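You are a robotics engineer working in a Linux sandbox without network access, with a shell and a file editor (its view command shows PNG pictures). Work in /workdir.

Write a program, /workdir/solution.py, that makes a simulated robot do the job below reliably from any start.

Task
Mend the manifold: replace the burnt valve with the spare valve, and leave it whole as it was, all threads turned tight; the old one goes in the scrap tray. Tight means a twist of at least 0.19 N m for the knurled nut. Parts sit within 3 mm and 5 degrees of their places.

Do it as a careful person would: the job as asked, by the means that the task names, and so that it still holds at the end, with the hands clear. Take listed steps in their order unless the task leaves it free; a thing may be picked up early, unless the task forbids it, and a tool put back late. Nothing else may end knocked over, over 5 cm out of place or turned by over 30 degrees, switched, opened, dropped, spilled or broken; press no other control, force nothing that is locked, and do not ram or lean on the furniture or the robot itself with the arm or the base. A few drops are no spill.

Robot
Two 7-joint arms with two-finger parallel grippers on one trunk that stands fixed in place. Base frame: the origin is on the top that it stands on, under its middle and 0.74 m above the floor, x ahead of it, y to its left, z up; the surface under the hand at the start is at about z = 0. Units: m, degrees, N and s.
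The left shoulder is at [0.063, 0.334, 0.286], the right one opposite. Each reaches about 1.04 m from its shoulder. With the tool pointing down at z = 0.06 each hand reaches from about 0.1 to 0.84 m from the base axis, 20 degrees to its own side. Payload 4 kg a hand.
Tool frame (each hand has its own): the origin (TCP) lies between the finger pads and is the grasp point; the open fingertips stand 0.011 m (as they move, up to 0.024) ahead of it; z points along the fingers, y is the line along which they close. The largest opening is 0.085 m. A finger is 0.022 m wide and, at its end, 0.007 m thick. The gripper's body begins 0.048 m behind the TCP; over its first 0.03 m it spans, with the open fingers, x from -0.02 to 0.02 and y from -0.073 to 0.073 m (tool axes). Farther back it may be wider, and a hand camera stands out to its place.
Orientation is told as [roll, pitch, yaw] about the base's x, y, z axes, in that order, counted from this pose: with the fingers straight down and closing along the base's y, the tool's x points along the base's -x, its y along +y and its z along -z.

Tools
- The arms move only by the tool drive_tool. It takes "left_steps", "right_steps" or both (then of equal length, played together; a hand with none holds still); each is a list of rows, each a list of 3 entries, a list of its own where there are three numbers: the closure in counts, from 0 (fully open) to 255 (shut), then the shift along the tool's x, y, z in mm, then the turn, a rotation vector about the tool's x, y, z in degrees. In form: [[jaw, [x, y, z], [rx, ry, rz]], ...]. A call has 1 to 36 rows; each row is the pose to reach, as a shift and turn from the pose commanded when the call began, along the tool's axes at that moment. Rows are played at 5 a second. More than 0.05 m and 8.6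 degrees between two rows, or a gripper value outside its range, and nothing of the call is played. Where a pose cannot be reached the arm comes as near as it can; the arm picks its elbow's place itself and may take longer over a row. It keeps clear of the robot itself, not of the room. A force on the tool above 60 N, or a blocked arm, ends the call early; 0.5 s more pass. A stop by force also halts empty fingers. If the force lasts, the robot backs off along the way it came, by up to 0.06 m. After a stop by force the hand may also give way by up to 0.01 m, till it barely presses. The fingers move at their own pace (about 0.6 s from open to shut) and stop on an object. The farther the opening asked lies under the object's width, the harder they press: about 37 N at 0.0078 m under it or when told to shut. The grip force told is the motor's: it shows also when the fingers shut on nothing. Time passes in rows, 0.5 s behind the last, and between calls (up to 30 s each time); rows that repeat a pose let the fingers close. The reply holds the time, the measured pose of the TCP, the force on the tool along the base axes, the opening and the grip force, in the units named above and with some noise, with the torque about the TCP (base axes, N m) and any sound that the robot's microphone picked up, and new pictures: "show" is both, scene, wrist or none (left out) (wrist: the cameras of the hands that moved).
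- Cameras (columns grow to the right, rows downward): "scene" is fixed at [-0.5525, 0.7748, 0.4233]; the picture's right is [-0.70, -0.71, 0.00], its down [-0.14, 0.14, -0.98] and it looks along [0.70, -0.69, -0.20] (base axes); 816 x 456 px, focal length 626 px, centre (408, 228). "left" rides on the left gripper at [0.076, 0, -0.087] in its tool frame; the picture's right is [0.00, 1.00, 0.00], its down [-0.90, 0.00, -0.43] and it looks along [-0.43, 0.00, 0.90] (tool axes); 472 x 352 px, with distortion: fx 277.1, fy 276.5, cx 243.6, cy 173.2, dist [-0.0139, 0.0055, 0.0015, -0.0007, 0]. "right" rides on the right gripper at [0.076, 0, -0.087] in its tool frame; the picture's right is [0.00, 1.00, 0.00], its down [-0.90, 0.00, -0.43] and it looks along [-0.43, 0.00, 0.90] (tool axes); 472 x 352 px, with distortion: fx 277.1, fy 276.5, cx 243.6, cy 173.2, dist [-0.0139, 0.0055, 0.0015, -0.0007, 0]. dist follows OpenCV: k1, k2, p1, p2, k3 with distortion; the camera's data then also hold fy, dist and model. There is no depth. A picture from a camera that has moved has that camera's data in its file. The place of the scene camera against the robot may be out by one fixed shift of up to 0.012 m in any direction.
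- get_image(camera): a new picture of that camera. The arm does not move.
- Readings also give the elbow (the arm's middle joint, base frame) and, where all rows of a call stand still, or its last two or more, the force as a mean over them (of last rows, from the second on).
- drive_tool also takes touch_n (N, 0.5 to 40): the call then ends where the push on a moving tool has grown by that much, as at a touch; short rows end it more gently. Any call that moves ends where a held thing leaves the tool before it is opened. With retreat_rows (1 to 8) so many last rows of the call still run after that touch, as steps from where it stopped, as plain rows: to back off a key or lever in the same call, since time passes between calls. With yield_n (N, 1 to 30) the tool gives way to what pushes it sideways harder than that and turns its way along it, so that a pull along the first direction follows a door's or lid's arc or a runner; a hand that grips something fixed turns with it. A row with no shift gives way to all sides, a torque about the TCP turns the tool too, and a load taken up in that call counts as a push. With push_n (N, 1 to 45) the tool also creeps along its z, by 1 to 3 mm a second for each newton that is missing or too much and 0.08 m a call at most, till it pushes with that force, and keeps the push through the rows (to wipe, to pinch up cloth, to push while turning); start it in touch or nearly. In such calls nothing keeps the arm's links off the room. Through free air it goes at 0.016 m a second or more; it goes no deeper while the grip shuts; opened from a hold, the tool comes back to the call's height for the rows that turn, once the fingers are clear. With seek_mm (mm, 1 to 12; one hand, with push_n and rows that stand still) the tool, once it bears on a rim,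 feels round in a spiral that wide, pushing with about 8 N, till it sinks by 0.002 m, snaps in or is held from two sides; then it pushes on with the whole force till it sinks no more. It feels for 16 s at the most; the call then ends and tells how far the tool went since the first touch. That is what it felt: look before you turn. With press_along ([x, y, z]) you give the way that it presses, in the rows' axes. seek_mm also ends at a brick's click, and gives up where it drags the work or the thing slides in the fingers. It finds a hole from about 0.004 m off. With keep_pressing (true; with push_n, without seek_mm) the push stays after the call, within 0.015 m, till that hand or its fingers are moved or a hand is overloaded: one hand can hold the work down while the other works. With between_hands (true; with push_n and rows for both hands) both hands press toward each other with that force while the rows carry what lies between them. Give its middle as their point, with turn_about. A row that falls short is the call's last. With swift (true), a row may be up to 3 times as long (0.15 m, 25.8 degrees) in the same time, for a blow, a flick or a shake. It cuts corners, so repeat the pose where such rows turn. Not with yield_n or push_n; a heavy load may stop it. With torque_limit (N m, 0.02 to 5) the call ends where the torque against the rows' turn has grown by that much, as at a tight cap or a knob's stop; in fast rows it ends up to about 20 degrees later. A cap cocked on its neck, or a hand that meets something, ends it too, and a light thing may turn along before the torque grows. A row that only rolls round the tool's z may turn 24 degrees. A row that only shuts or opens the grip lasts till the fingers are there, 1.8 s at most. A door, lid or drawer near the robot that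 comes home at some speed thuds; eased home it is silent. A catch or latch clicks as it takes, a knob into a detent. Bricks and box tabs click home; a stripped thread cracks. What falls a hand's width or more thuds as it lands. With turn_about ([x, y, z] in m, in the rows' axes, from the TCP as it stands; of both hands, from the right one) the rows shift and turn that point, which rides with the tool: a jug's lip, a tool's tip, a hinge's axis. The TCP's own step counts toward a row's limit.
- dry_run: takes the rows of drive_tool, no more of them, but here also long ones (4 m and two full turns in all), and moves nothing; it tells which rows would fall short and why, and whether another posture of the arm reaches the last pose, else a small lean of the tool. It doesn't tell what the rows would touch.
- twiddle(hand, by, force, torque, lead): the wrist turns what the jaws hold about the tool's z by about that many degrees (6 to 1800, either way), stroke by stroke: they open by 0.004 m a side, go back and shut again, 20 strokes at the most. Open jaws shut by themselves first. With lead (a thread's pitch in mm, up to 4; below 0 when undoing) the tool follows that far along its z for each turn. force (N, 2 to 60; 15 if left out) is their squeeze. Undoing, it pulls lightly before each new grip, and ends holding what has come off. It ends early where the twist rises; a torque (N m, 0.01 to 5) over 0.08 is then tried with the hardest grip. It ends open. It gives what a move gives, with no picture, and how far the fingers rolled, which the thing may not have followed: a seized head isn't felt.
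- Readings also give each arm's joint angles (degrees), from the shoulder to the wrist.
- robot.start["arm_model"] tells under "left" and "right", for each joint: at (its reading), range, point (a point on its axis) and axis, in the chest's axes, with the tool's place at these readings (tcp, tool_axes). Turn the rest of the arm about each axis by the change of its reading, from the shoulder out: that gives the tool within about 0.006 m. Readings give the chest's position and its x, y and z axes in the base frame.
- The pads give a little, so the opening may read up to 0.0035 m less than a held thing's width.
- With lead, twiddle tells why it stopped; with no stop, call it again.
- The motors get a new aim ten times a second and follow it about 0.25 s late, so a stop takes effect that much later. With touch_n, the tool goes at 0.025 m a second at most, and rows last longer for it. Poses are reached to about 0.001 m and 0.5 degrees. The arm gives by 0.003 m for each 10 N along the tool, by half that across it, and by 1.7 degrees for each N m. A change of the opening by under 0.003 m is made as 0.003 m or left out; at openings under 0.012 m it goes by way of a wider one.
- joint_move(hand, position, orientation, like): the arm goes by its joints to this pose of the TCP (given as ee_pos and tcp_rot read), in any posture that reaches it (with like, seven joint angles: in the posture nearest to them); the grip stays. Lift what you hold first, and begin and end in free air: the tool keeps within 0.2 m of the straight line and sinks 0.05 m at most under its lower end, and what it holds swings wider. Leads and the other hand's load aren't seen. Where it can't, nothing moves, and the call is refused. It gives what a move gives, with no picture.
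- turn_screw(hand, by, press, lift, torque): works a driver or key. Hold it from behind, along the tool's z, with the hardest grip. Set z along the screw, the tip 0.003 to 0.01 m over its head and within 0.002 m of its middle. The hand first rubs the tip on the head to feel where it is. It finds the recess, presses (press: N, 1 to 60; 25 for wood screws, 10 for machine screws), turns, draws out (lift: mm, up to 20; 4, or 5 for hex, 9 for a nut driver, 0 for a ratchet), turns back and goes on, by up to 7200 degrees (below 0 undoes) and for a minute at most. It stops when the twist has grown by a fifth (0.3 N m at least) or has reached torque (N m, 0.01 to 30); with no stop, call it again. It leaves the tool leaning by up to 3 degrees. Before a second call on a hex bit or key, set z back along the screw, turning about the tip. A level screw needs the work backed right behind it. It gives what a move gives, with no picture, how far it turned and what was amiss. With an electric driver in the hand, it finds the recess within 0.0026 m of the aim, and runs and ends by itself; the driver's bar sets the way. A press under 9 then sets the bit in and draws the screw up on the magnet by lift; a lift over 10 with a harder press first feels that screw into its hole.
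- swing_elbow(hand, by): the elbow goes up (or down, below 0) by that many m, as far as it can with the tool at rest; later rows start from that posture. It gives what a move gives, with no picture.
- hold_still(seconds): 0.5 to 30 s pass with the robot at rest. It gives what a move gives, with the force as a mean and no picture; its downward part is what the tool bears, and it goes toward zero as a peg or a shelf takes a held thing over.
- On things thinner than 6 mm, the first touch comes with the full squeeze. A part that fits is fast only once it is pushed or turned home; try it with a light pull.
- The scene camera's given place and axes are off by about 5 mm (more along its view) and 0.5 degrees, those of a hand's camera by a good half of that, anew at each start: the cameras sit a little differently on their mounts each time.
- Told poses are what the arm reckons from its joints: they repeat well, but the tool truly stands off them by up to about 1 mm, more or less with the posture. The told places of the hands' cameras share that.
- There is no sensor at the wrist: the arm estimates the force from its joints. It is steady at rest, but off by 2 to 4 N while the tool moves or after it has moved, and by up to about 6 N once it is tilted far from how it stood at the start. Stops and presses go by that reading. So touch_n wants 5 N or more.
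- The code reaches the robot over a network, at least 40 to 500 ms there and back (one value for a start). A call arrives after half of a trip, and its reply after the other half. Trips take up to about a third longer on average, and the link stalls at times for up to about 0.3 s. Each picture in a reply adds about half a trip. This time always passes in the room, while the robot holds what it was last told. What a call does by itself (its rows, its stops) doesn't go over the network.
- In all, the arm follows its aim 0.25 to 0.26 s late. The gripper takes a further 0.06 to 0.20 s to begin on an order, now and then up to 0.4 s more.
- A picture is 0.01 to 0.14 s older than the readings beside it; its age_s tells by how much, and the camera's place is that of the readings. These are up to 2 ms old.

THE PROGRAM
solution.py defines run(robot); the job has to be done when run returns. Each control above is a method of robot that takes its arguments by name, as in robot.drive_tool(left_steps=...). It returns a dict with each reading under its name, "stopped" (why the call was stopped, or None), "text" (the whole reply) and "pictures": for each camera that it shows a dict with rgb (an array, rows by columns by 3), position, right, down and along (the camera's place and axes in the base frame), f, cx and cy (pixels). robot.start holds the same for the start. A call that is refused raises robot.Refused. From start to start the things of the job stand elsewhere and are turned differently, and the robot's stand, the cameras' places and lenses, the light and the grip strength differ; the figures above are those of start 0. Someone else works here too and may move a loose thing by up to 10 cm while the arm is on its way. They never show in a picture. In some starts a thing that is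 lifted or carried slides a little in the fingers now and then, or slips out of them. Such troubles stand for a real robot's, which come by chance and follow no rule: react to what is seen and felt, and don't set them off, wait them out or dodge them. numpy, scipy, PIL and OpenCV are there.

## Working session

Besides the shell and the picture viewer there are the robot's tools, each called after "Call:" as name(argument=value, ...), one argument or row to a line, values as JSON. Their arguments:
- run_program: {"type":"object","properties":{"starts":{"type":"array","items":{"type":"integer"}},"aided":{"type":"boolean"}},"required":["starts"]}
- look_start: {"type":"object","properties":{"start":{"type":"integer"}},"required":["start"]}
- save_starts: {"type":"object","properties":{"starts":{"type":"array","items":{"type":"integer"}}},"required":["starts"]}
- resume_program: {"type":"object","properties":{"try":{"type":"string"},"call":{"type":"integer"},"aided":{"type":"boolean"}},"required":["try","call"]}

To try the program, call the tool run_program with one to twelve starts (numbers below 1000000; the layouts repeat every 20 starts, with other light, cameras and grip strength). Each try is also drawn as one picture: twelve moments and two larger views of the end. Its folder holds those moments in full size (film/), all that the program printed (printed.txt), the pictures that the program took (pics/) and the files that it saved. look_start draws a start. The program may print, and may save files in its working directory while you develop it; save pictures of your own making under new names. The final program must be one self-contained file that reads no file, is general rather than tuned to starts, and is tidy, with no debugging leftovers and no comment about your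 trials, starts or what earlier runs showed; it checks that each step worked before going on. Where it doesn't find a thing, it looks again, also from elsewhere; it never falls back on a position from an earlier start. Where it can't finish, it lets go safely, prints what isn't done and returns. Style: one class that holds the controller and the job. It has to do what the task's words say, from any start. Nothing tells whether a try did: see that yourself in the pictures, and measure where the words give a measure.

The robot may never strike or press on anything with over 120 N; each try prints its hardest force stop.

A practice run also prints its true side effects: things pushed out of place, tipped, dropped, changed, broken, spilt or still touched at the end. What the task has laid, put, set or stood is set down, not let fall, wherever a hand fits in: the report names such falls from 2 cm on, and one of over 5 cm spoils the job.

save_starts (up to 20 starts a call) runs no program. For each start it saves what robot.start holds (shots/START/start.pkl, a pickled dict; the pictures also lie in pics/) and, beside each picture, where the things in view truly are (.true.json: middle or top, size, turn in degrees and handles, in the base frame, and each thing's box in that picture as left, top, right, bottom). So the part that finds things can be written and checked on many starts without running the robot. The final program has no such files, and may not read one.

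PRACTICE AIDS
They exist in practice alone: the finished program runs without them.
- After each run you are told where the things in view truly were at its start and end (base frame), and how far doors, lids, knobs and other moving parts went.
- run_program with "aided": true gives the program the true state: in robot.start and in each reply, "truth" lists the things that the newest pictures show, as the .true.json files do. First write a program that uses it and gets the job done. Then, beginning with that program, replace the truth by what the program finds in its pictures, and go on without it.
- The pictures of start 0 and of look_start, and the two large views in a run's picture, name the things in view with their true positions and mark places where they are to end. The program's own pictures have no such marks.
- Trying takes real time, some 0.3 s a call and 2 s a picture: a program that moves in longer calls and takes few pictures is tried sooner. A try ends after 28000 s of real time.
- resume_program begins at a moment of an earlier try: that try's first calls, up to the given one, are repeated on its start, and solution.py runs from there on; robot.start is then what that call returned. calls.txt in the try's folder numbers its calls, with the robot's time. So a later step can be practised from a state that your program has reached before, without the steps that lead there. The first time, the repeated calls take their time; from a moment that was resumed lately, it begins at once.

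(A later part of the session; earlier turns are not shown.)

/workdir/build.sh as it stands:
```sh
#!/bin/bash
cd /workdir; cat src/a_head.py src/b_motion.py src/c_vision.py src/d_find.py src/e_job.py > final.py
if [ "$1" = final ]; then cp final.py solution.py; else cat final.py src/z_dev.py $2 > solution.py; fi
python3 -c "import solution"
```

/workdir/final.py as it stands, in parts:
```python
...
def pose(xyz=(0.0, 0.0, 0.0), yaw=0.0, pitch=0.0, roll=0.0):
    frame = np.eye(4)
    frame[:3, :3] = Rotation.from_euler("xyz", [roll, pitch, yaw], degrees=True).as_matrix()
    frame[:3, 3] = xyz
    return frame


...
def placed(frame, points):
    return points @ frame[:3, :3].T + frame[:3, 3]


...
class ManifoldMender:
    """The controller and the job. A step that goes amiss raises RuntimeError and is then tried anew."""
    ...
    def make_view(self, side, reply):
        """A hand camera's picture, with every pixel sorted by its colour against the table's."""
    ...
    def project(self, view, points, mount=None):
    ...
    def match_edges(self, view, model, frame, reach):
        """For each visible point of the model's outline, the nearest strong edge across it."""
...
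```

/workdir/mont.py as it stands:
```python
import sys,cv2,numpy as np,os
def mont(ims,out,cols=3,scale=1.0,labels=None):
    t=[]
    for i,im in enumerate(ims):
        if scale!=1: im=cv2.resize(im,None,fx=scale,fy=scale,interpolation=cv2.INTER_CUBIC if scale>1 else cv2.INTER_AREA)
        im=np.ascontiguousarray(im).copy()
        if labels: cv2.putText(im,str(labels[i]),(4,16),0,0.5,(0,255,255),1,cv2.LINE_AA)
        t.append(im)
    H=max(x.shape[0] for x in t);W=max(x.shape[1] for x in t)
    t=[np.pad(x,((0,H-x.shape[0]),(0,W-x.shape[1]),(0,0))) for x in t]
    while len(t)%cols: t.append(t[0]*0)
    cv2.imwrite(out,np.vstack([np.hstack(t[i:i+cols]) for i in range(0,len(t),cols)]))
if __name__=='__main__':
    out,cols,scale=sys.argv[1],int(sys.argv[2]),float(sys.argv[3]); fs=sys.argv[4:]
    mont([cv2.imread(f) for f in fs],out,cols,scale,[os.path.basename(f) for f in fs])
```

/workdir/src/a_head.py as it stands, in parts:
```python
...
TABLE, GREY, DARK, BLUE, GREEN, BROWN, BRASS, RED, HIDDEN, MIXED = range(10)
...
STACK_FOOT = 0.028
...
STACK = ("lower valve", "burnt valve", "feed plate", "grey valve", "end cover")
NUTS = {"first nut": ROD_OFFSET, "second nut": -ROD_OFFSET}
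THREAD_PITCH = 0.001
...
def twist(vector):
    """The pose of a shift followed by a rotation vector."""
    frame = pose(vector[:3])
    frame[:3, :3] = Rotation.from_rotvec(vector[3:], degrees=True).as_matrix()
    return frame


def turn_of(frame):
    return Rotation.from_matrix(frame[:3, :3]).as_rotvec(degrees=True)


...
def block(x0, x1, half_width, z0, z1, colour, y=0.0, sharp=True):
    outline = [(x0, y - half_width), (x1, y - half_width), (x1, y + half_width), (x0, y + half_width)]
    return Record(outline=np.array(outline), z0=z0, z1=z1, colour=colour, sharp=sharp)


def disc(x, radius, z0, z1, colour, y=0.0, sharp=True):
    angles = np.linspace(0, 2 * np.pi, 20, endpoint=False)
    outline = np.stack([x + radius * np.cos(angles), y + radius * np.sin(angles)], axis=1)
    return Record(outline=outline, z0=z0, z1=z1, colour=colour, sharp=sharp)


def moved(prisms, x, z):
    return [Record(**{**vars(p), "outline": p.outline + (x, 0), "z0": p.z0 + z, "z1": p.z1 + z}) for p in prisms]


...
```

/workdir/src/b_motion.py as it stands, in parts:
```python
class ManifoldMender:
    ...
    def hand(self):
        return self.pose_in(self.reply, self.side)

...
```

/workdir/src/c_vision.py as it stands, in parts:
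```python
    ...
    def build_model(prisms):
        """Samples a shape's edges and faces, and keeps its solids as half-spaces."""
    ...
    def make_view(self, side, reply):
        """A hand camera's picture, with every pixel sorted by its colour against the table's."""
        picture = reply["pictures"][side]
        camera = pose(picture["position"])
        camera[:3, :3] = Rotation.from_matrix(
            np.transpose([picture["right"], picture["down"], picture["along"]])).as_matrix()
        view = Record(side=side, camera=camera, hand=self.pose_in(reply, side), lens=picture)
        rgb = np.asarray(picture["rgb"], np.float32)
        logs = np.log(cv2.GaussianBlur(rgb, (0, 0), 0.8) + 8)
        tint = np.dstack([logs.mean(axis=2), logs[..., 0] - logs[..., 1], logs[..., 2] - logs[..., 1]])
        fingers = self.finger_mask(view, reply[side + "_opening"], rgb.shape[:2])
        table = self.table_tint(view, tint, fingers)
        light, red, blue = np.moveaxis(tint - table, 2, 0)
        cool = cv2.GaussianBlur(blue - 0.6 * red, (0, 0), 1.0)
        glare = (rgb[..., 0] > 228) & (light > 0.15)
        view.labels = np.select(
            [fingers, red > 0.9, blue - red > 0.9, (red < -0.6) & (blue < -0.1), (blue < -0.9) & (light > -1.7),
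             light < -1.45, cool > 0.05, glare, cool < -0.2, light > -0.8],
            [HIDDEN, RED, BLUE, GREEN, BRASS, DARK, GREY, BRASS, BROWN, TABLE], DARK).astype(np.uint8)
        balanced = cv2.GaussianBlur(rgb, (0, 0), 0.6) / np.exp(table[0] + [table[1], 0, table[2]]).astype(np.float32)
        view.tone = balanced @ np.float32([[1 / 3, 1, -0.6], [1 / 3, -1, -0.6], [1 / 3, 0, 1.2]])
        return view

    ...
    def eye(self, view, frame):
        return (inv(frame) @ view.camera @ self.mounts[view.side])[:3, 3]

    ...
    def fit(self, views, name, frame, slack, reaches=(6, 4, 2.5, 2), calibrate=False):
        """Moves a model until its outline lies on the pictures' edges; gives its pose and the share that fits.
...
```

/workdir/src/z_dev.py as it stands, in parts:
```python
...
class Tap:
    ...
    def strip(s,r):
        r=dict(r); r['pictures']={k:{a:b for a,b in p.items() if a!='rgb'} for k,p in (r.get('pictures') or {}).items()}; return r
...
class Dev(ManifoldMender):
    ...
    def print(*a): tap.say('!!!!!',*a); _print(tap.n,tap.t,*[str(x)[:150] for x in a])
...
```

View /workdir/runs/010_start16/film.png

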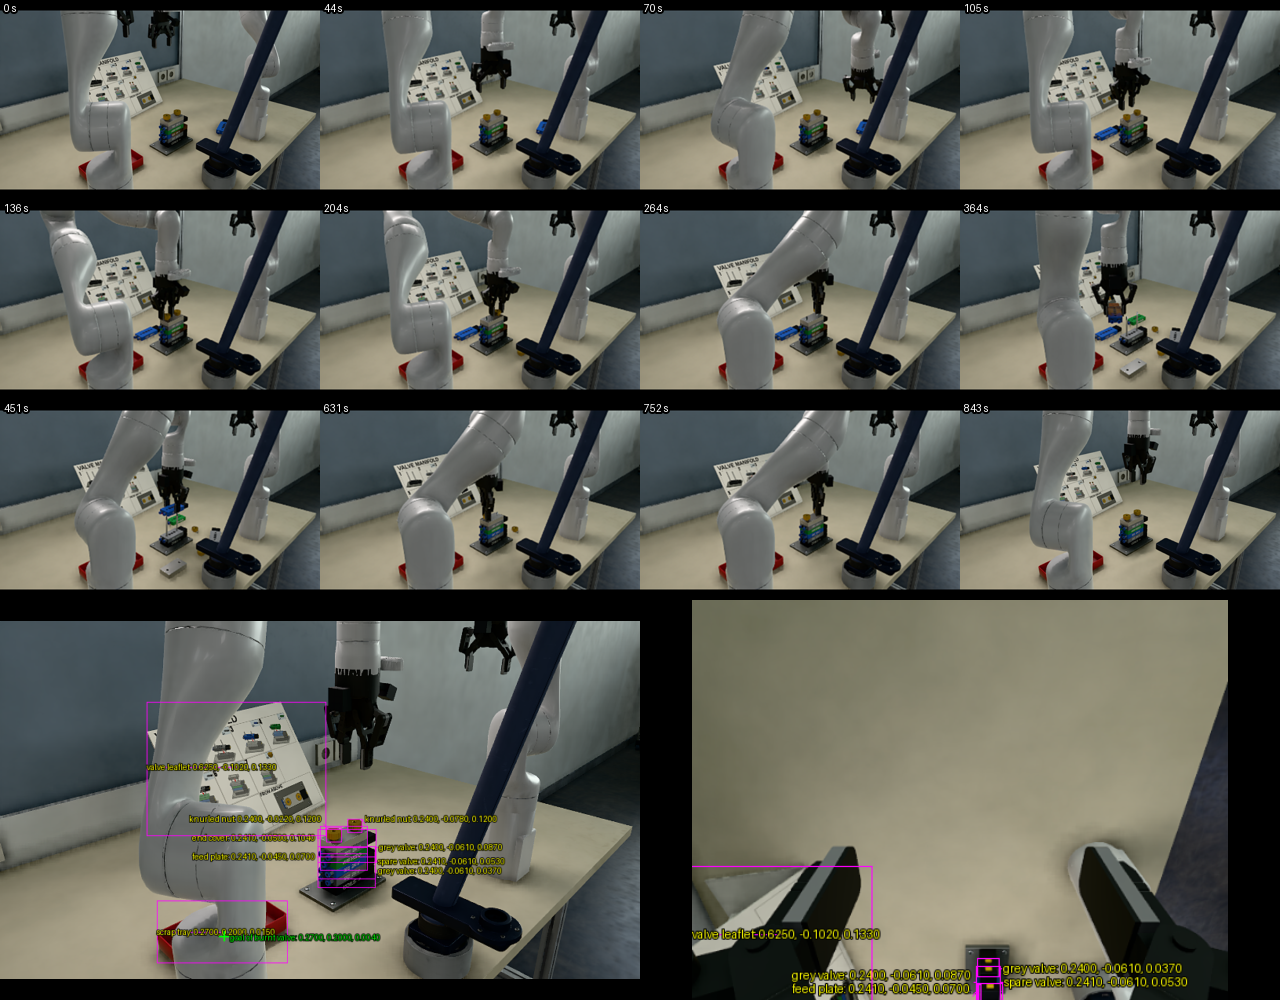

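```bash
cd /workdir && cat tv.py; cat t2.py; for s in 3 11 17; do echo "## $s"; grep -E "^ +(LOC|GRIP|RODS)|=====|!!!!!" runs/010_start$s/log.txt | grep -i -E "feed" | cut -c1-130 | head -8; done
```

```text
import pickle,time,sys
from mont import mont
src=open('src/a_head.py').read()+'''
class V:
    def __init__(self):
        self.tints={}; self.mounts={s:np.eye(4) for s in('left','right')}
        self.models={n:self.build_model(p) for n,p in SHAPES.items()}
    @staticmethod
    def pose_in(reply, side):
        roll, pitch, yaw = reply[side + "_tcp_rot"]
        return pose(reply[side + "_ee_pos"], yaw, pitch, roll)
'''+open('src/c_vision.py').read()
exec(src)
def views(v,run,side='left'):
    out=[]
    for i,l in enumerate(pickle.load(open(f'runs/{run}/log.pkl','rb'))):
        if l[1]!=side: continue
        r=dict(l[3]); r['pictures']=l[2]['pictures']
        w=v.make_view(side,r); w.tag=l[0]; w.truth=l[2].get('truth'); w.i=i; out.append(w)
    return out
def tpose(t):
    n=t['name']; off={'end cover':0,'feed plate':0.006,'knurled nut':0,'scrap tray':0}.get(n,-0.0105)
    return pose(t['centre'],t['yaw']+180)@pose((-off,0,-t['size'][2]/2))
PAL=np.uint8([[150,190,210],[160,160,160],[20,20,20],[255,80,0],[0,200,0],[20,70,120],[0,220,255],[0,0,255],[255,0,255]])
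def draw(v,w,name,T,z=4,pad=12):
    m=v.match_edges(w,v.models[name],T,2); px=v.project(w,placed(T,m.points))
    lo=np.maximum(px.min(0)-pad,0).astype(int); hi=(px.max(0)+pad).astype(int)
    im=w.lens['rgb'][lo[1]:hi[1],lo[0]:hi[0],::-1]; im=(255*(im/255.)**0.7).astype(np.uint8)
    im=cv2.resize(im,None,fx=z,fy=z,interpolation=cv2.INTER_CUBIC)
    for p,t,wt in zip(px,m.targets,m.weights):
        q=lambda a:tuple(np.round((a-lo+0.5)*z-0.5).astype(int).tolist())
        if wt>0.2: cv2.line(im,q(p),q(t),(0,255,0),1)
        cv2.circle(im,q(p),1,(0,0,255),-1)
    return im
exec(open('tv.py').read())
from scipy.spatial import cKDTree
G0=dict(bx=.075,by=.045,bz=.006,px=.042,py=.021,top=.016,hole=.00375,gr=.00575,gp=.0133,gz=.0005,cl=.072,cw=.0165,c0=.001,c1=.015,nr=.0133,n0=.006,n1=.017,bore=.0036,ctop=.016,cx=.042,cy=.021,pitch=.017,rod=.028)
def shapes(g):
    g=Record(**g)
    def pl(colour,coil=None,fit=()):
        top=g.top if fit else g.ctop; px,py=(g.px,g.py) if fit else (g.cx,g.cy)
        P=[block(-px,px,py,0,top,colour)]+[disc(x,g.hole,z,z,None) for x in(-g.rod,g.rod) for z in(0,top)]
        if fit: P+=[disc(x,g.gr,top,top+g.gz,DARK) for x in(-g.gp,0,g.gp)]+[block(0.042,0.054,0.005,0.003,0.013,None,y,sharp=False) for y in fit]
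        if coil: P+=[block(-g.cl,-px,g.cw,g.c0,g.c1,coil),block(-0.075,-0.072,0.006,0.005,0.011,None,sharp=False)]
        return P
    S={n:pl(GREY,DARK,(-.009,.009)) for n in STACK+('spare valve',)}; S['feed plate']=pl(GREEN,None,(0,)); S['end cover']=pl(GREY)
    S['nut']=[disc(0,g.nr,g.n0,g.n1,BRASS),disc(0,0.007,0,0.006,BRASS),disc(0,g.bore,g.n1,g.n1,None)]
    S['manifold']=[block(-g.bx,g.bx,g.by,0,g.bz,GREY),block(-0.042,0.042,0.021,0.006,STACK_FOOT,DARK,sharp=False)]+[p for l,n in enumerate(STACK) for p in moved(S[n],0,STACK_FOOT+l*g.pitch)]+[p for x in(-g.rod,g.rod) for p in moved(S['nut'],x,STACK_FOOT+4*g.pitch+g.ctop)]
    return {n:S[n] for n in('manifold','spare valve')}
data=[]
for S in (2,3,4,5,6,7,9,12,14,17):
    v=V(); W=views(v,f'008_start{S}'); cal=[w for w in W if w.tag=='cal']
    c=[t for t in cal[0].truth if t['name']=='end cover'][0]['centre']
    sp=[w for w in W if w.tag in('near spare valve','see spare valve','lift spare valve')][:6]
    data.append(Record(v=v,cal=cal,M=pose((c[0],c[1],0),90),sp=sp,S=S))
g=dict(G0); keys=[k for k in g if k not in('rod',)]
for it in range(3):
    mods={n:V.build_model(p) for n,p in shapes(g).items()}
    D={n:np.stack([(V.build_model(shapes({**g,k:g[k]+1e-6})[n]).edges[:,0]-mods[n].edges[:,0])/1e-6 for k in keys],-1) for n in mods}
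    tree={n:cKDTree(mods[n].edges[:,0]) for n in mods}
    H=np.diag([1/(0.0002 if k=='pitch' else 0.002)**2 for k in keys]); b=-H@np.array([g[k]-G0[k] for k in keys]); rep=[]
    for d in data:
        v=d.v; v.models=mods; v.mounts['left']=np.eye(4)
        T,q=v.fit(d.cal,'manifold',d.M,[.005,.005,0,0,0,4],(10,6,4,3,2,2),True)
        cam=inv(d.cal[0].hand)@d.cal[0].camera; m=v.mounts['left']; rep.append(np.r_[cam[:3,:3]@m[:3,3]*1000,turn_of(m),q])
        groups=[('manifold',d.cal,T,[.005,.005,0,0,0,4])]
        for w in d.sp:
            t=tpose([t for t in w.truth if t['name']=='spare valve'][0]); held='lift' in w.tag
            if not held: t[2,3]=0
            sl=[.003,.003,.003*held,0,3*held,2]
            groups.append(('spare valve',[w],v.fit([w],'spare valve',t,sl)[0],sl))
        rows=[];n=len(keys)+6+6*len(groups)
        prior=np.r_[np.zeros(len(keys)),1/np.repeat([.004,.5],3)**2,np.concatenate([1/np.maximum(x[3],1e-7)**2 for x in groups])]
        A=np.diag(prior);bb=np.zeros(n)
        for gi,(name,ws,T,sl) in enumerate(groups):
            for w in ws:
                mm=v.match_edges(w,mods[name],T,2); idx=tree[name].query(mm.points)[1]
                f=lambda P,T,s:((v.project(w,placed(T,P),s)-mm.targets)*mm.across).sum(1)
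                e=f(mm.points,T,m); J=np.zeros((len(e),n))
                for k in range(len(keys)): J[:,k]=(f(mm.points+1e-5*D[name][idx,:,k],T,m)-e)/1e-5
                for k in range(6):
                    x=np.zeros(6);x[k]=1e-5
                    J[:,len(keys)+k]=(f(mm.points,T,m@twist(x))-e)/1e-5; J[:,len(keys)+6+6*gi+k]=(f(mm.points,T@twist(x),m)-e)/1e-5
                wt=mm.weights/(1+(e/0.7)**2)/0.7**2
                A+=J.T@(J*wt[:,None]); bb-=J.T@(wt*e)
        k=len(keys); X=np.linalg.solve(A[k:,k:],np.c_[A[k:,:k],bb[k:]])
        H+=A[:k,:k]-A[:k,k:]@X[:,:k]; b+=bb[:k]-A[:k,k:]@X[:,k]
    dx=np.linalg.solve(H,b)
    for k,x in zip(keys,dx): g[k]+=x*1.3
    print(np.round(np.mean(rep,0),2),np.round(np.std(rep,0),2)); print({k:round(float(x)*1000,2) for k,x in g.items()})
## 3
===== take_off feed plate
   RODS feed plate none n11 e0.90 c0.57 
!!!!! Setback: the feed plate is not seen on top of the stack.
   RODS feed plate [-0.4, -0.2, 1.6] y-0.1 t0.5 n11 e0.92 c0.60 ERR [0.3, -0.3, 1.1] dyaw -1.0 ttilt 0
   RODS feed plate [-0.4, -0.2, 1.7] y-0.1 t0.5 n11 e0.91 c0.61 ERR [0.3, -0.4, 1.2] dyaw -1.0 ttilt 0
   GRIP feed plate [-0.2, -0.1, -24.4] y-0.2 t0.3 n1 e1.00 c0.43 ERR [0.6, 0.1, 1.8] dyaw -1.1 ttilt 0
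   GRIP feed plate [0.3, -0.0, -24.5] y-0.3 t0.3 n1 e1.00 c0.46 ERR [0.1, 0.2, 2.0] dyaw -1.2 ttilt 0
   LOC feed plate none
## 11
===== take_off feed plate
   RODS feed plate none n11 e0.90 c0.53 
!!!!! Setback: the feed plate is not seen on top of the stack.
   RODS feed plate none n11 e0.88 c0.55 
   LOC feed plate none
   LOC feed plate none
   LOC feed plate none
   LOC feed plate none
## 17
===== take_off feed plate
   RODS feed plate none n11 e0.90 c0.59 
!!!!! Setback: the feed plate is not seen on top of the stack.
   RODS feed plate none n11 e0.90 c0.56 
   LOC feed plate none
   LOC feed plate none
   LOC feed plate none
   LOC feed plate none
```

```bash
cd /workdir && cat > tw.py <<'EOF'
import pickle,time,sys,os
from mont import mont
exec(open('final.py').read())
from PIL import Image
class Fake:
    Refused=Exception
    def __init__(s,start): s.start=start
def load(run):
    L=pickle.load(open(f'runs/{run}/calls.pkl','rb'))
    v=ManifoldMender(Fake(L[0][2])); out=[]; k=0
    txt=open(f'runs/{run}/log.txt').read().split('\n')
    after={};cur=0
    for l in txt:
        if l[:1].isdigit(): cur=int(l.split()[0])
        else: after.setdefault(cur,[]).append(l.strip())
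    files=sorted(f for f in os.listdir(f'runs/{run}/pics') if f.endswith('png') and not f.startswith('000') and 'scene' not in f)
    for i,(n,a,r) in enumerate(L):
        if i==0 or isinstance(r,str) or not r.get('pictures'): continue
        for side in r['pictures']:
            f=files[k]; k+=1; assert side in f,(f,side,i)
            r['pictures'][side]['rgb']=np.array(Image.open(f'runs/{run}/pics/{f}').convert('RGB'))
            w=v.make_view(side,r); w.truth=r.get('truth'); w.i=i; w.tags=after.get(i,[]); w.reply=r; w.file=f; out.append(w)
    return v,out
def tpose(t):
    n=t['name']; off={'end cover':0,'feed plate':0.006,'knurled nut':0,'scrap tray':0}.get(n,-0.0105)
    return pose(t['centre'],t['yaw']+180)@pose((-off,0,-t['size'][2]/2))
PAL=np.uint8([[150,190,210],[160,160,160],[20,20,20],[255,80,0],[0,200,0],[20,70,120],[0,220,255],[0,0,255],[255,0,255]])
def bright(w): return (255*(w.lens['rgb'][...,::-1]/255.)**0.7).astype(np.uint8)
def draw(v,w,name,T,z=4,pad=12):
    m=v.match_edges(w,v.models[name],T,2); px=v.project(w,placed(T,m.points))
    lo=np.maximum(px.min(0)-pad,0).astype(int); hi=(px.max(0)+pad).astype(int)
    im=bright(w)[lo[1]:hi[1],lo[0]:hi[0]]
    im=cv2.resize(im,None,fx=z,fy=z,interpolation=cv2.INTER_CUBIC)
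    for p,t,wt in zip(px,m.targets,m.weights):
        q=lambda a:tuple(np.round((a-lo+0.5)*z-0.5).astype(int).tolist())
        if wt>0.2: cv2.line(im,q(p),q(t),(0,255,0),1)
        cv2.circle(im,q(p),1,(0,0,255),-1)
    return im
def grid(ims,cols,name):
    h=max(i.shape[0] for i in ims); w=max(i.shape[1] for i in ims); rows=-(-len(ims)//cols)
    o=np.zeros((rows*h,cols*w,3),np.uint8)
    for k,i in enumerate(ims): o[k//cols*h:k//cols*h+i.shape[0],k%cols*w:k%cols*w+i.shape[1]]=i
    cv2.imwrite(name,o)
EOF
cat > a1.py <<'EOF'
exec(open('tw.py').read())
v,W=load('010_start3')
ims=[]
for key in ('RODS feed','GRIP feed','LOC feed'):
    w=[w for w in W if any(t.startswith(key) for t in w.tags)][0]; ims+=[bright(w),PAL[w.labels]]; print(w.i,w.file,w.tags)
print(w.truth)
grid(ims,2,'v/a1.png')
EOF
python3 a1.py
```

```text
131 164_left.png ['RODS feed plate none n11 e0.90 c0.57', '!!!!! Setback: the feed plate is not seen on top of the stack.']
139 172_left.png ['GRIP feed plate [-0.2, -0.1, -24.4] y-0.2 t0.3 n1 e1.00 c0.43 ERR [0.6, 0.1, 1.8] dyaw -1.1 ttilt 0']
148 182_left.png ['LOC feed plate none']
[{'name': 'grey valve', 'centre': [0.19, -0.061, 0.037], 'size': [0.129, 0.042, 0.017], 'yaw': -90.0, 'tilt': 0, 'foot_top_z': [0.028, 0.045]}, {'name': 'spare valve', 'centre': [0.288, -0.257, 0.009], 'size': [0.129, 0.042, 0.017], 'yaw': -108.0, 'tilt': 0, 'foot_top_z': [0.0, 0.017]}, {'name': 'feed plate', 'centre': [0.295, -0.112, 0.009], 'size': [0.096, 0.042, 0.017], 'yaw': -90.0, 'tilt': 0, 'foot_top_z': [0.0, 0.017]}, {'name': 'grey valve', 'centre': [0.066, -0.19, 0.009], 'size': [0.129, 0.042, 0.017], 'yaw': 0.0, 'tilt': 0, 'foot_top_z': [0.0, 0.017]}, {'name': 'end cover', 'centre': [0.297, 0.013, 0.008], 'size': [0.084, 0.042, 0.016], 'yaw': -90.0, 'tilt': 0,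 'foot_top_z': [0.0, 0.016]}, {'name': 'knurled nut', 'centre': [0.069, -0.106, 0.009], 'size': [0.027, 0.027, 0.017], 'yaw': 14.0, 'tilt': 0, 'foot_top_z': [0.0, 0.017]}, {'name': 'knurled nut', 'centre': [0.19, -0.19, 0.009], 'size': [0.027, 0.027, 0.017], 'yaw': 15.0, 'tilt': 0, 'foot_top_z': [0.0, 0.017]}, {'name': 'burnt valve', 'centre': [0.19, -0.061, 0.054], 'size': [0.129, 0.042, 0.017], 'yaw': -90.0, 'tilt': 0, 'foot_top_z': [0.045, 0.062]}, {'name': 'scrap tray', 'top': [0.22, 0.2, 0.004], 'size': [0.174, 0.104], 'yaw': -90.0}, {'name': 'valve leaflet', 'centre': [0.473, 0.071, 0.133], 'size': [0.42, 0.193, 0.265], 'yaw': -86.0, 'tilt': 0, 'foot_top_z': [0.0, 0.265]}, {'name': 'scrap tray', 'centre': [0.22, 0.2, 0.015], 'size': [0.18, 0.11, 0.03], 'yaw': -90.0, 'tilt': 0, 'foot_top_z': [0.0, 0.03]}]
```

View /workdir/v/a1.png

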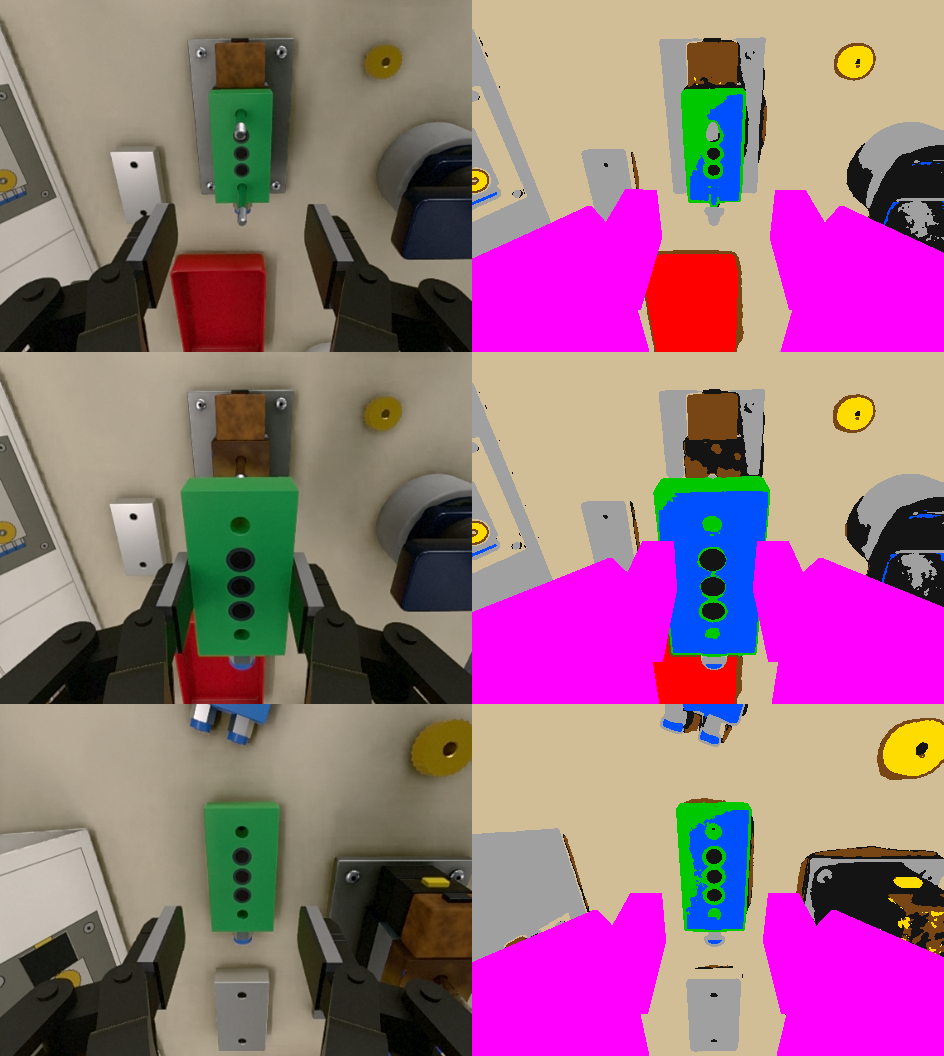

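```bash
cd /workdir && grep -n -B7 -A22 "slipped" runs/010_start2/log.txt | cut -c1-210 | head -50; grep -E "^ +(GRIP)|=====|!!!!!" runs/010_start2/log.txt | tail -12 | cut -c1-150
```

```text
440-328 drive l 1 674.7 [0.142, -0.0562, 0.0509] [-0.1, 0.1, 89.9] F [-0.3, -0.9, 1.9] o 0.0424 q [71, 35, -10, 116, 11, 30, 1]   
441-329 drive l 6 676.4 [0.1416, -0.0553, 0.0257] [-0.1, 0.1, 89.9] F [-0.4, -0.9, 2.2] o 0.0424 q [72, 38, -9, 116, 12, 26, 0] {'touch_n': 12}  
442-330 drive l 1 677.9 [0.1417, -0.0559, 0.0256] [-0.1, 0.1, 90.0] F [0.1, -0.3, 1.5] o 0.0259 q [72, 38, -9, 116, 12, 26, 0]   
443-331 drive l 11 680.6 [0.1418, -0.0561, 0.1796] [-0.1, 0.2, 90.0] F [-0.5, -0.1, -0.5] o 0.0259 q [68, 21, -13, 107, 6, 52, 6]   
444-332 drive l 1 681.4 [0.1416, -0.0563, 0.1796] [-0.1, 0.1, 90.0] F [-0.5, -0.2, -0.4] o 0.0259 q [68, 21, -13, 107, 6, 52, 6] {'show': 'wrist'}  
445-   GRIP second nut [0.1, -1.0, -24.5] y-90.0 t0.4 n1 e0.94 c1.00 ERR [0.6, -1.2, 1.6] dyaw 0.0 ttilt 0
446-333 drive l 18 683.5 [0.1847, -0.1094, 0.1795] [0.1, -0.2, 149.9] F [-0.6, 0.0, 0.0] o 0.0 q [75, 27, 2, 96, -1, 57, -43]  stopped in row 8 (left hand): the held thing left the tool; the commanded pose is n
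447:!!!!! Setback: the second nut slipped out of the fingers.
448-334 drive l 1 684.3 [0.1846, -0.1095, 0.1796] [0.1, -0.2, 149.8] F [-0.6, 0.2, 0.1] o 0.0 q [75, 27, 2, 96, -1, 57, -43] {'show': 'wrist'}  
449-   LOC second nut none
450-335 drive r 1 685.1 [0.2801, -0.5998, 0.36] [0.0, 0.2, 90.1] F [-1.1, -1.5, -0.8] o 0.0853 q [-18, 5, 37, 93, -3, 84, -35] {'show': 'wrist'}  
451-   LOC second nut none
452-336 dry left every row is in reach
453-337 drive l 5 686.8 [0.185, -0.1096, 0.3608] [0.2, 0.0, 149.8] F [0.0, 0.2, -0.2] o 0.0 q [74, 20, 1, 72, 0, 88, -43]   
454-338 drive l 9 689.2 [0.2796, 0.2003, 0.3591] [0.1, 0.2, 89.7] F [-1.1, -1.6, 0.6] o 0.0 q [67, -10, 30, 105, 5, 84, 52]   
455-339 drive l 1 689.9 [0.2796, 0.2, 0.3593] [0.1, 0.0, 89.9] F [-0.9, -1.3, 0.7] o 0.0 q [67, -10, 30, 105, 5, 84, 52]   
456-340 drive l 1 690.7 [0.2796, 0.2, 0.3592] [0.1, 0.0, 89.9] F [-0.8, -1.3, 0.7] o 0.0 q [67, -10, 30, 105, 5, 84, 52] {'show': 'wrist'}  
457-   LOC second nut none
458-341 dry left every row is in reach
459-342 drive l 4 692.9 [0.2803, 0.0611, 0.3599] [0.1, 0.0, 89.9] F [0.8, 0.0, 2.3] o 0.0 q [70, 4, 22, 92, -2, 84, 42]   
460-343 drive l 1 694.4 [0.28, 0.0603, 0.3601] [0.1, 0.0, 89.9] F [1.0, 0.3, 2.1] o 0.0 q [70, 5, 22, 92, -2, 84, 42] {'show': 'wrist'}  
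461-   LOC second nut [71.3, -43.3, 0.0] y-0.0 t0.0 e0.78 c1.00 ERR [2.3, -1.3, -0.5] dyaw 0.0 ttilt 180
462-344 dry left every row is in reach
463-   GRASP second nut left [2.3, -4.1, 28.3] y120.0 t12.0
464-345 drive l 8 696.9 [0.0889, -0.0747, 0.1793] [-0.1, -12.3, 120.1] F [0.2, 0.0, 0.9] o 0.0429 q [93, 29, 16, 95, -12, 69, -12]   
465-346 drive l 1 697.6 [0.0894, -0.0746, 0.1797] [0.0, -12.2, 120.0] F [0.2, 0.0, 1.0] o 0.0429 q [93, 29, 16, 95, -12, 69, -12] {'show': 'wrist'}  
466-   LOC second nut [71.0, -45.6, 0.0] y-0.0 t0.0 e0.68 c0.89 ERR [2.0, -3.6, -0.5] dyaw 0.0 ttilt 180
467-347 drive l 3 698.8 [0.0779, -0.0571, 0.0722] [0.0, -12.2, 120.0] F [-0.1, -0.4, 2.0] o 0.0424 q [93, 37, 14, 105, -17, 51, -9]   
468-348 drive l 1 699.6 [0.0778, -0.0571, 0.0724] [0.0, -12.0, 120.0] F [0.1, -0.7, 1.7] o 0.0429 q [93, 37, 14, 106, -17, 51, -9] {'show': 'wrist'}  
469-   LOC second nut [70.1, -43.2, 0.0] y-0.0 t0.0 e0.62 c0.86 ERR [1.1, -1.2, -0.5] dyaw 0.0 ttilt 180
!!!!! Setback: the second nut sits askew in the fingers.
   GRIP second nut [-1.8, 0.1, -28.4] y-120.6 t12.1 n27 e0.65 c1.00 ERR [-0.2, -1.5, 0.6] dyaw 0.0 ttilt 180
!!!!! Setback: the second nut sits askew in the fingers.
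   GRIP second nut [-1.8, 0.1, -28.4] y-120.6 t12.1 n27 e0.64 c0.74 ERR [0.4, -1.4, 0.0] dyaw 0.0 ttilt 180
!!!!! Setback: the second nut sits askew in the fingers.
===== withdraw None
   GRIP second nut [-1.8, 0.1, -28.4] y-120.6 t12.1 n27 e0.65 c1.00 ERR [0.6, -1.6, -0.3] dyaw 0.0 ttilt 180
!!!!! Setback: the second nut sits askew in the fingers.
   GRIP second nut [-1.8, 0.1, -28.4] y-120.6 t12.1 n27 e0.65 c1.00 ERR [-0.3, -1.0, -0.2] dyaw 0.0 ttilt 180
!!!!! Setback: the second nut sits askew in the fingers.
   GRIP second nut [4.2, -1.1, -35.5] y-120.6 t12.0 n27 e0.68 c0.74 ERR [0.7, 5.4, -5.1] dyaw 0.0 ttilt 180
!!!!! Not done: screwing on the second nut.
```

```bash
cd /workdir && python3 - <<'EOF'
import re
s=open('src/c_vision.py').read()
s=s.replace("""[fingers, red > 0.9, blue - red > 0.9, (red < -0.6) & (blue < -0.1), (blue < -0.9) & (light > -1.7),""","""[fingers, red > 0.9, (red < -0.6) & (blue < -0.1), blue - red > 0.9, (blue < -0.9) & (light > -1.7),""")
s=s.replace("[HIDDEN, RED, BLUE, GREEN, BRASS,","[HIDDEN, RED, GREEN, BLUE, BRASS,")
open('src/c_vision.py','w').write(s)
EOF
./build.sh; cat > a2.py <<'EOF'
exec(open('tw.py').read())
v,W=load('010_start16')
cal=[k for k,w in enumerate(W) if any(t.startswith('MANIFOLD') for t in w.tags)][0]
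M,q=v.fit(W[cal-5:cal+1],'manifold',pose((.241,-.05,0),90),[.005,.005,0,0,0,4],(10,6,4,3,2,2),True)
ims=[]
for name in ('spare valve','feed plate','end cover'):
    w=[w for w in W if any(t.startswith('GRIP '+name) for t in w.tags)][0]
    T=w.hand@pose((0,0,-0.0262)); T,e=v.fit([w],name,T,[.003,.001,0,0,0,1]); print(name,e,(inv(w.hand)@T)[:3,3]); ims.append(draw(v,w,name,T,z=3))
grid(ims,3,'v/a1.png')
EOF
python3 a2.py
```

```text
spare valve 0.6066666666666667 [ 0.00099219 -0.00040271 -0.0262    ]
feed plate 0.7857142857142857 [ 0.00184927 -0.00047828 -0.0262    ]
end cover 0.9285714285714286 [-0.00044351 -0.00051645 -0.0262    ]
```

View /workdir/v/a1.png

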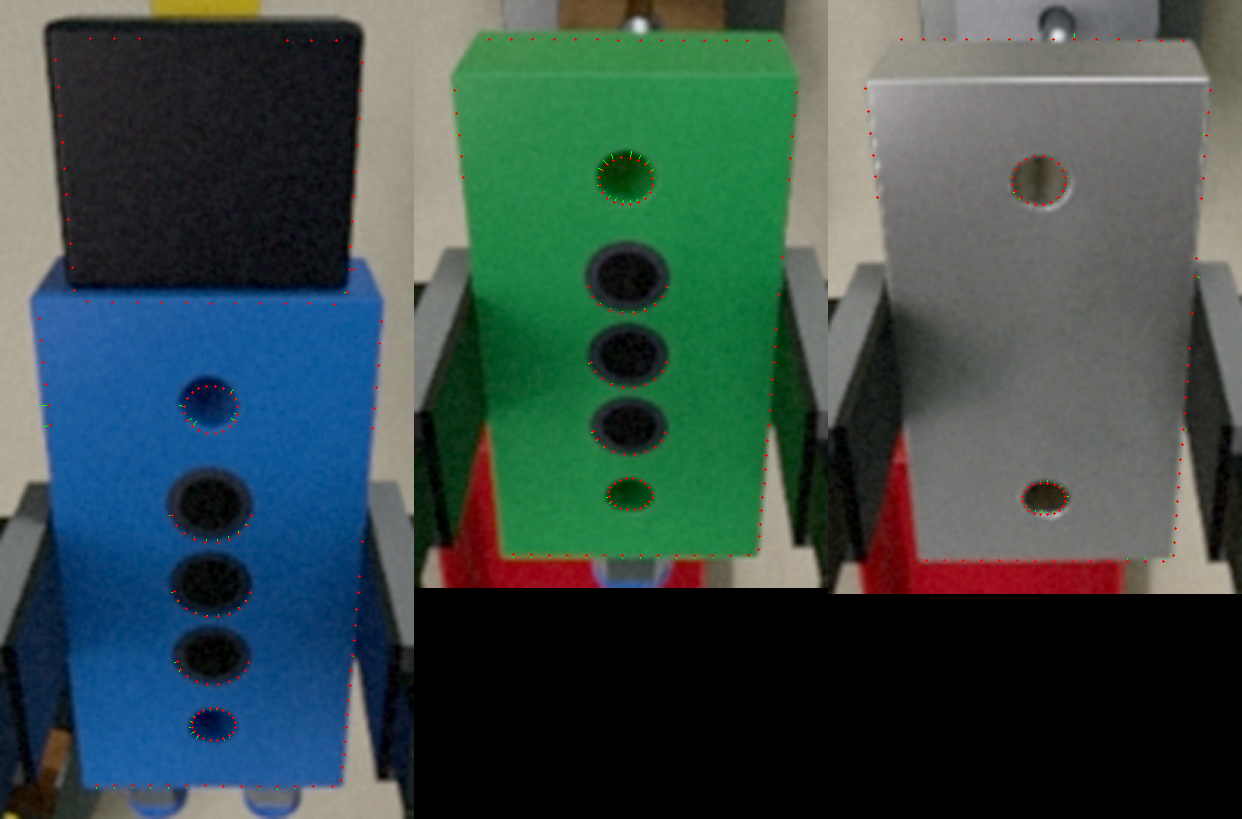

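```bash
cd /workdir && cat > t4.py <<'EOF'
exec(open('tw.py').read())
from scipy.spatial import cKDTree
from multiprocessing import Pool
V=ManifoldMender
G0=dict(bx=.0745,by=.0445,bz=.008,px=.042,py=.021,bot=.0005,top=.0168,hole=.0035,gr=.0055,gp=.01315,gz=.0003,cl=.0717,cw=.0168,c0=.001,c1=.015,nr=.0134,n0=.0068,n1=.017,bore=.0033,ctop=.016,cx=.042,cy=.021,rod=.028,hub=.007)
def shapes(g):
    g=Record(**g)
    def pl(colour,coil=None,fit=()):
        top,bot=(g.top,g.bot) if fit else (g.ctop,0); px,py=(g.px,g.py) if fit else (g.cx,g.cy)
        P=[block(-px,px,py,bot,top,colour)]+[disc(x,g.hole,z,z,None) for x in(-g.rod,g.rod) for z in(bot,top)]
        if fit: P+=[disc(x,g.gr,top+g.gz,top+g.gz,None) for x in(-g.gp,0,g.gp)]+[block(0.042,0.054,0.005,0.003,0.013,None,y,sharp=False) for y in fit]
        if coil: P+=[block(-g.cl,-px,g.cw,g.c0,g.c1,coil),block(-0.075,-0.072,0.006,0.005,0.011,None,sharp=False)]
        return P
    S={n:pl(GREY,DARK,(-.009,.009)) for n in STACK+('spare valve',)}; S['feed plate']=pl(GREEN,None,(0,)); S['end cover']=pl(GREY)
    S['nut']=[disc(0,g.nr,g.n0,g.n1,BRASS),disc(0,g.hub,0,g.n0,BRASS),disc(0,g.bore,g.n1,g.n1,None)]
    S['manifold']=[block(-g.bx,g.bx,g.by,0,g.bz,GREY),block(-0.042,0.042,0.021,g.bz,STACK_FOOT,DARK)]+[p for l,n in enumerate(STACK) for p in moved(S[n],0,STACK_FOOT+l*.017)]+[p for x in(-g.rod,g.rod) for p in moved(S['nut'],x,0.112)]
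    return {n:S[n] for n in('manifold','spare valve','feed plate','end cover','nut')}
key={'spare valve':'spare valve','grey valve':'spare valve','burnt valve':'spare valve','feed plate':'feed plate','end cover':'end cover','first nut':'nut','second nut':'nut'}
import re
data=[]
for run in sys.argv[1:]:
    v,W=load(run)
    k=[k for k,w in enumerate(W) if any(t.startswith('MANIFOLD') for t in w.tags)][0]; cal=W[k-5:k+1]
    c=[t for t in cal[0].truth if t['name']=='end cover'][0]['centre']; gs=[]
    for w in W[k+1:]:
        if w.side!='left': continue
        for t in w.tags:
            m=re.match(r'(LOC|GRIP|RODS) (\w+ \w+) \[(.*?)\]',t)
            if not m or m[2] not in key or 'ttilt 0' not in t and 'ttilt 1' not in t[-8:] or 'ttilt 180' in t: continue
            name=m[2]; c_=[x for x in w.truth if x['name']==('knurled nut' if 'nut' in name else name) and 'centre' in x]
            ref=w.hand[:3,3] if m[1]!='LOC' else np.array(eval(m[3]))/1000
            x=min(c_,key=lambda x:norm(x['centre']-ref)); T=tpose(x); T[2,3]=x['foot_top_z'][0]
            if m[1]=='LOC' and (norm(T[:3,3]-w.hand[:3,3])>0.2 or T[2,3]>0.001): continue
            sl=[.0015,.0015,.0005,.2,.7,1] if m[1]=='GRIP' else [.0015,.0015,0,0,0,1]
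            if 'nut' in name: sl[5]=0; sl[3]=sl[4]
            if m[1]=='GRIP': T[2,3]+=0.0002
            gs.append((key[name],w,T,sl))
    data.append(Record(v=v,cal=cal,M=pose((c[0],c[1],0),90),gs=gs))
print([len(d.gs) for d in data])
g=dict(G0); keys=[k for k in g if k not in('rod',)]
def one(j):
        d=data[j]
        v=d.v; v.models=mods; v.mounts['left']=np.eye(4)
        T,q=v.fit(d.cal,'manifold',d.M,[.005,.005,0,0,0,4],(14,10,6,4,3,2,2),True)
        cam=inv(d.cal[0].hand)@d.cal[0].camera; m=v.mounts['left']; rep=np.r_[cam[:3,:3]@m[:3,3]*1000,turn_of(m),q]
        groups=[('manifold',d.cal,T,[.005,.005,0,0,0,4],T)]; dz=[]
        for name,w,t,sl in d.gs:
            f,q=v.fit([w],name,t,sl,(8,5,3,2)); groups.append((name,[w],f,sl,t))
            if sl[2]: dz.append((name,(v.fit([w],name,f,[.004,.001,.004,.3,5,.3])[0]-t)[2,3]*1000))
        n=len(keys)+6+6*len(groups)
        prior=np.r_[np.zeros(len(keys)),1/np.repeat([.004,.5],3)**2,np.concatenate([1/np.maximum(x[3],1e-7)**2 for x in groups])]
        prior[len(keys)+12+2::6]*=30
        A=np.diag(prior);bb=np.zeros(n)
        for gi,(name,ws,T,sl,t) in enumerate(groups):
            i=len(keys)+6+6*gi+2
            if sl[2]: bb[i]-=prior[i]*(T-t)[2,3]
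            for w in ws:
                mm=v.match_edges(w,mods[name],T,2.5)
                if mm is None: continue
                idx=tree[name].query(mm.points)[1]
                f=lambda P,T,s:((v.project(w,placed(T,P),s)-mm.targets)*mm.across).sum(1)
                e=f(mm.points,T,m); J=np.zeros((len(e),n))
                for k in range(len(keys)): J[:,k]=(f(mm.points+1e-5*D[name][idx,:,k],T,m)-e)/1e-5
                for k in range(6):
                    x=np.zeros(6);x[k]=1e-5
                    J[:,len(keys)+k]=(f(mm.points,T,m@twist(x))-e)/1e-5; J[:,len(keys)+6+6*gi+k]=(f(mm.points,T@twist(x),m)-e)/1e-5
                wt=mm.weights/(1+(e/0.7)**2)/0.7**2
                A+=J.T@(J*wt[:,None]); bb-=J.T@(wt*e)
        k=len(keys); X=np.linalg.solve(A[k:,k:],np.c_[A[k:,:k],bb[k:]])
        return A[:k,:k]-A[:k,k:]@X[:,:k], bb[:k]-A[:k,k:]@X[:,k], rep, dz
for it in range(5):
    mods={n:V.build_model(p) for n,p in shapes(g).items()}
    alt={k:{n:V.build_model(p) for n,p in shapes({**g,k:g[k]+1e-8}).items()} for k in keys}
    D={n:np.stack([(alt[k][n].edges[:,0]-mods[n].edges[:,0])/1e-8 for k in keys],-1) for n in mods}
    tree={n:cKDTree(mods[n].edges[:,0]) for n in mods}
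    H=np.diag([1/0.001**2 for k in keys]); b=-H@np.array([g[k]-G0[k] for k in keys])
    with Pool(os.cpu_count()) as p: R=p.map(one,range(len(data)))
    H=H+sum(r[0] for r in R); b=b+sum(r[1] for r in R); rep=[r[2] for r in R]; dz=sum((r[3] for r in R),[])
    dx=np.linalg.solve(H,b)
    for k,x in zip(keys,dx): g[k]+=x*1.3
    print(np.round(np.mean(rep,0),2),{n:(round(np.mean([z for m,z in dz if m==n]),2),round(np.std([z for m,z in dz if m==n]),2)) for n in set(key.values())})
print({k:round(float(x)*1000,2) for k,x in g.items()})
EOF
nproc; time OMP_NUM_THREADS=1 python3 t4.py 010_start2 010_start3 010_start11 010_start16 010_start17 2>&1 | sed 's/np.float64//g'
```

```text
2
[49, 130, 20, 57, 14]
[1.39 1.2  0.31 0.26 0.13 0.02 0.83] {'nut': ((0.63), (0.47)), 'end cover': ((-0.3), (0.47)), 'spare valve': ((0.77), (0.4)), 'feed plate': ((0.43), (0.39))}
[ 1.39  1.05 -0.53  0.19  0.19 -0.11  0.85] {'nut': ((0.34), (0.47)), 'end cover': ((0.01), (0.44)), 'spare valve': ((0.07), (0.43)), 'feed plate': ((-0.01), (0.4))}
[ 1.36  1.03 -0.7   0.17  0.19 -0.16  0.85] {'nut': ((0.26), (0.48)), 'end cover': ((-0.07), (0.44)), 'spare valve': ((0.11), (0.42)), 'feed plate': ((0.06), (0.4))}
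[ 1.36  1.04 -0.79  0.17  0.19 -0.16  0.85] {'nut': ((0.26), (0.47)), 'end cover': ((-0.08), (0.44)), 'spare valve': ((0.09), (0.42)), 'feed plate': ((0.04), (0.4))}
[ 1.36  1.03 -0.81  0.16  0.19 -0.17  0.86] {'nut': ((0.23), (0.47)), 'end cover': ((-0.08), (0.44)), 'spare valve': ((0.08), (0.41)), 'feed plate': ((0.04), (0.4))}
{'bx': 73.5, 'by': 43.93, 'bz': 8.9, 'px': 41.92, 'py': 20.93, 'bot': 0.49, 'top': 16.41, 'hole': 3.56, 'gr': 5.63, 'gp': 13.2, 'gz': 0.68, 'cl': 71.73, 'cw': 16.85, 'c0': 1.12, 'c1': 14.58, 'nr': 13.41, 'n0': 6.02, 'n1': 16.29, 'bore': 3.32, 'ctop': 14.92, 'cx': 42.24, 'cy': 20.97, 'rod': 28.0, 'hub': 7.0}
real	0m59.384s
user	1m28.300s
sys	0m1.880s
```

```bash
cd /workdir && sed -i "s/top=.0168/top=.017/; s/if k not in('rod',)/if k not in('rod','top','hub')/; s/range(5):/range(4):/" t4.py && OMP_NUM_THREADS=1 python3 t4.py 010_start2 010_start3 010_start11 010_start16 010_start17 2>&1 | sed 's/np.float64//g' | tail -2
```

```text
[ 1.36  1.02 -0.26  0.17  0.19 -0.17  0.85] {'spare valve': ((0.04), (0.43)), 'end cover': ((-0.22), (0.45)), 'feed plate': ((-0.01), (0.4)), 'nut': ((0.24), (0.47))}
{'bx': 73.52, 'by': 43.91, 'bz': 9.44, 'px': 41.91, 'py': 20.93, 'bot': 1.0, 'top': 17.0, 'hole': 3.56, 'gr': 5.63, 'gp': 13.2, 'gz': 0.67, 'cl': 71.74, 'cw': 16.85, 'c0': 1.63, 'c1': 15.14, 'nr': 13.41, 'n0': 6.57, 'n1': 16.84, 'bore': 3.32, 'ctop': 15.42, 'cx': 42.21, 'cy': 20.98, 'rod': 28.0, 'hub': 7.0}
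```

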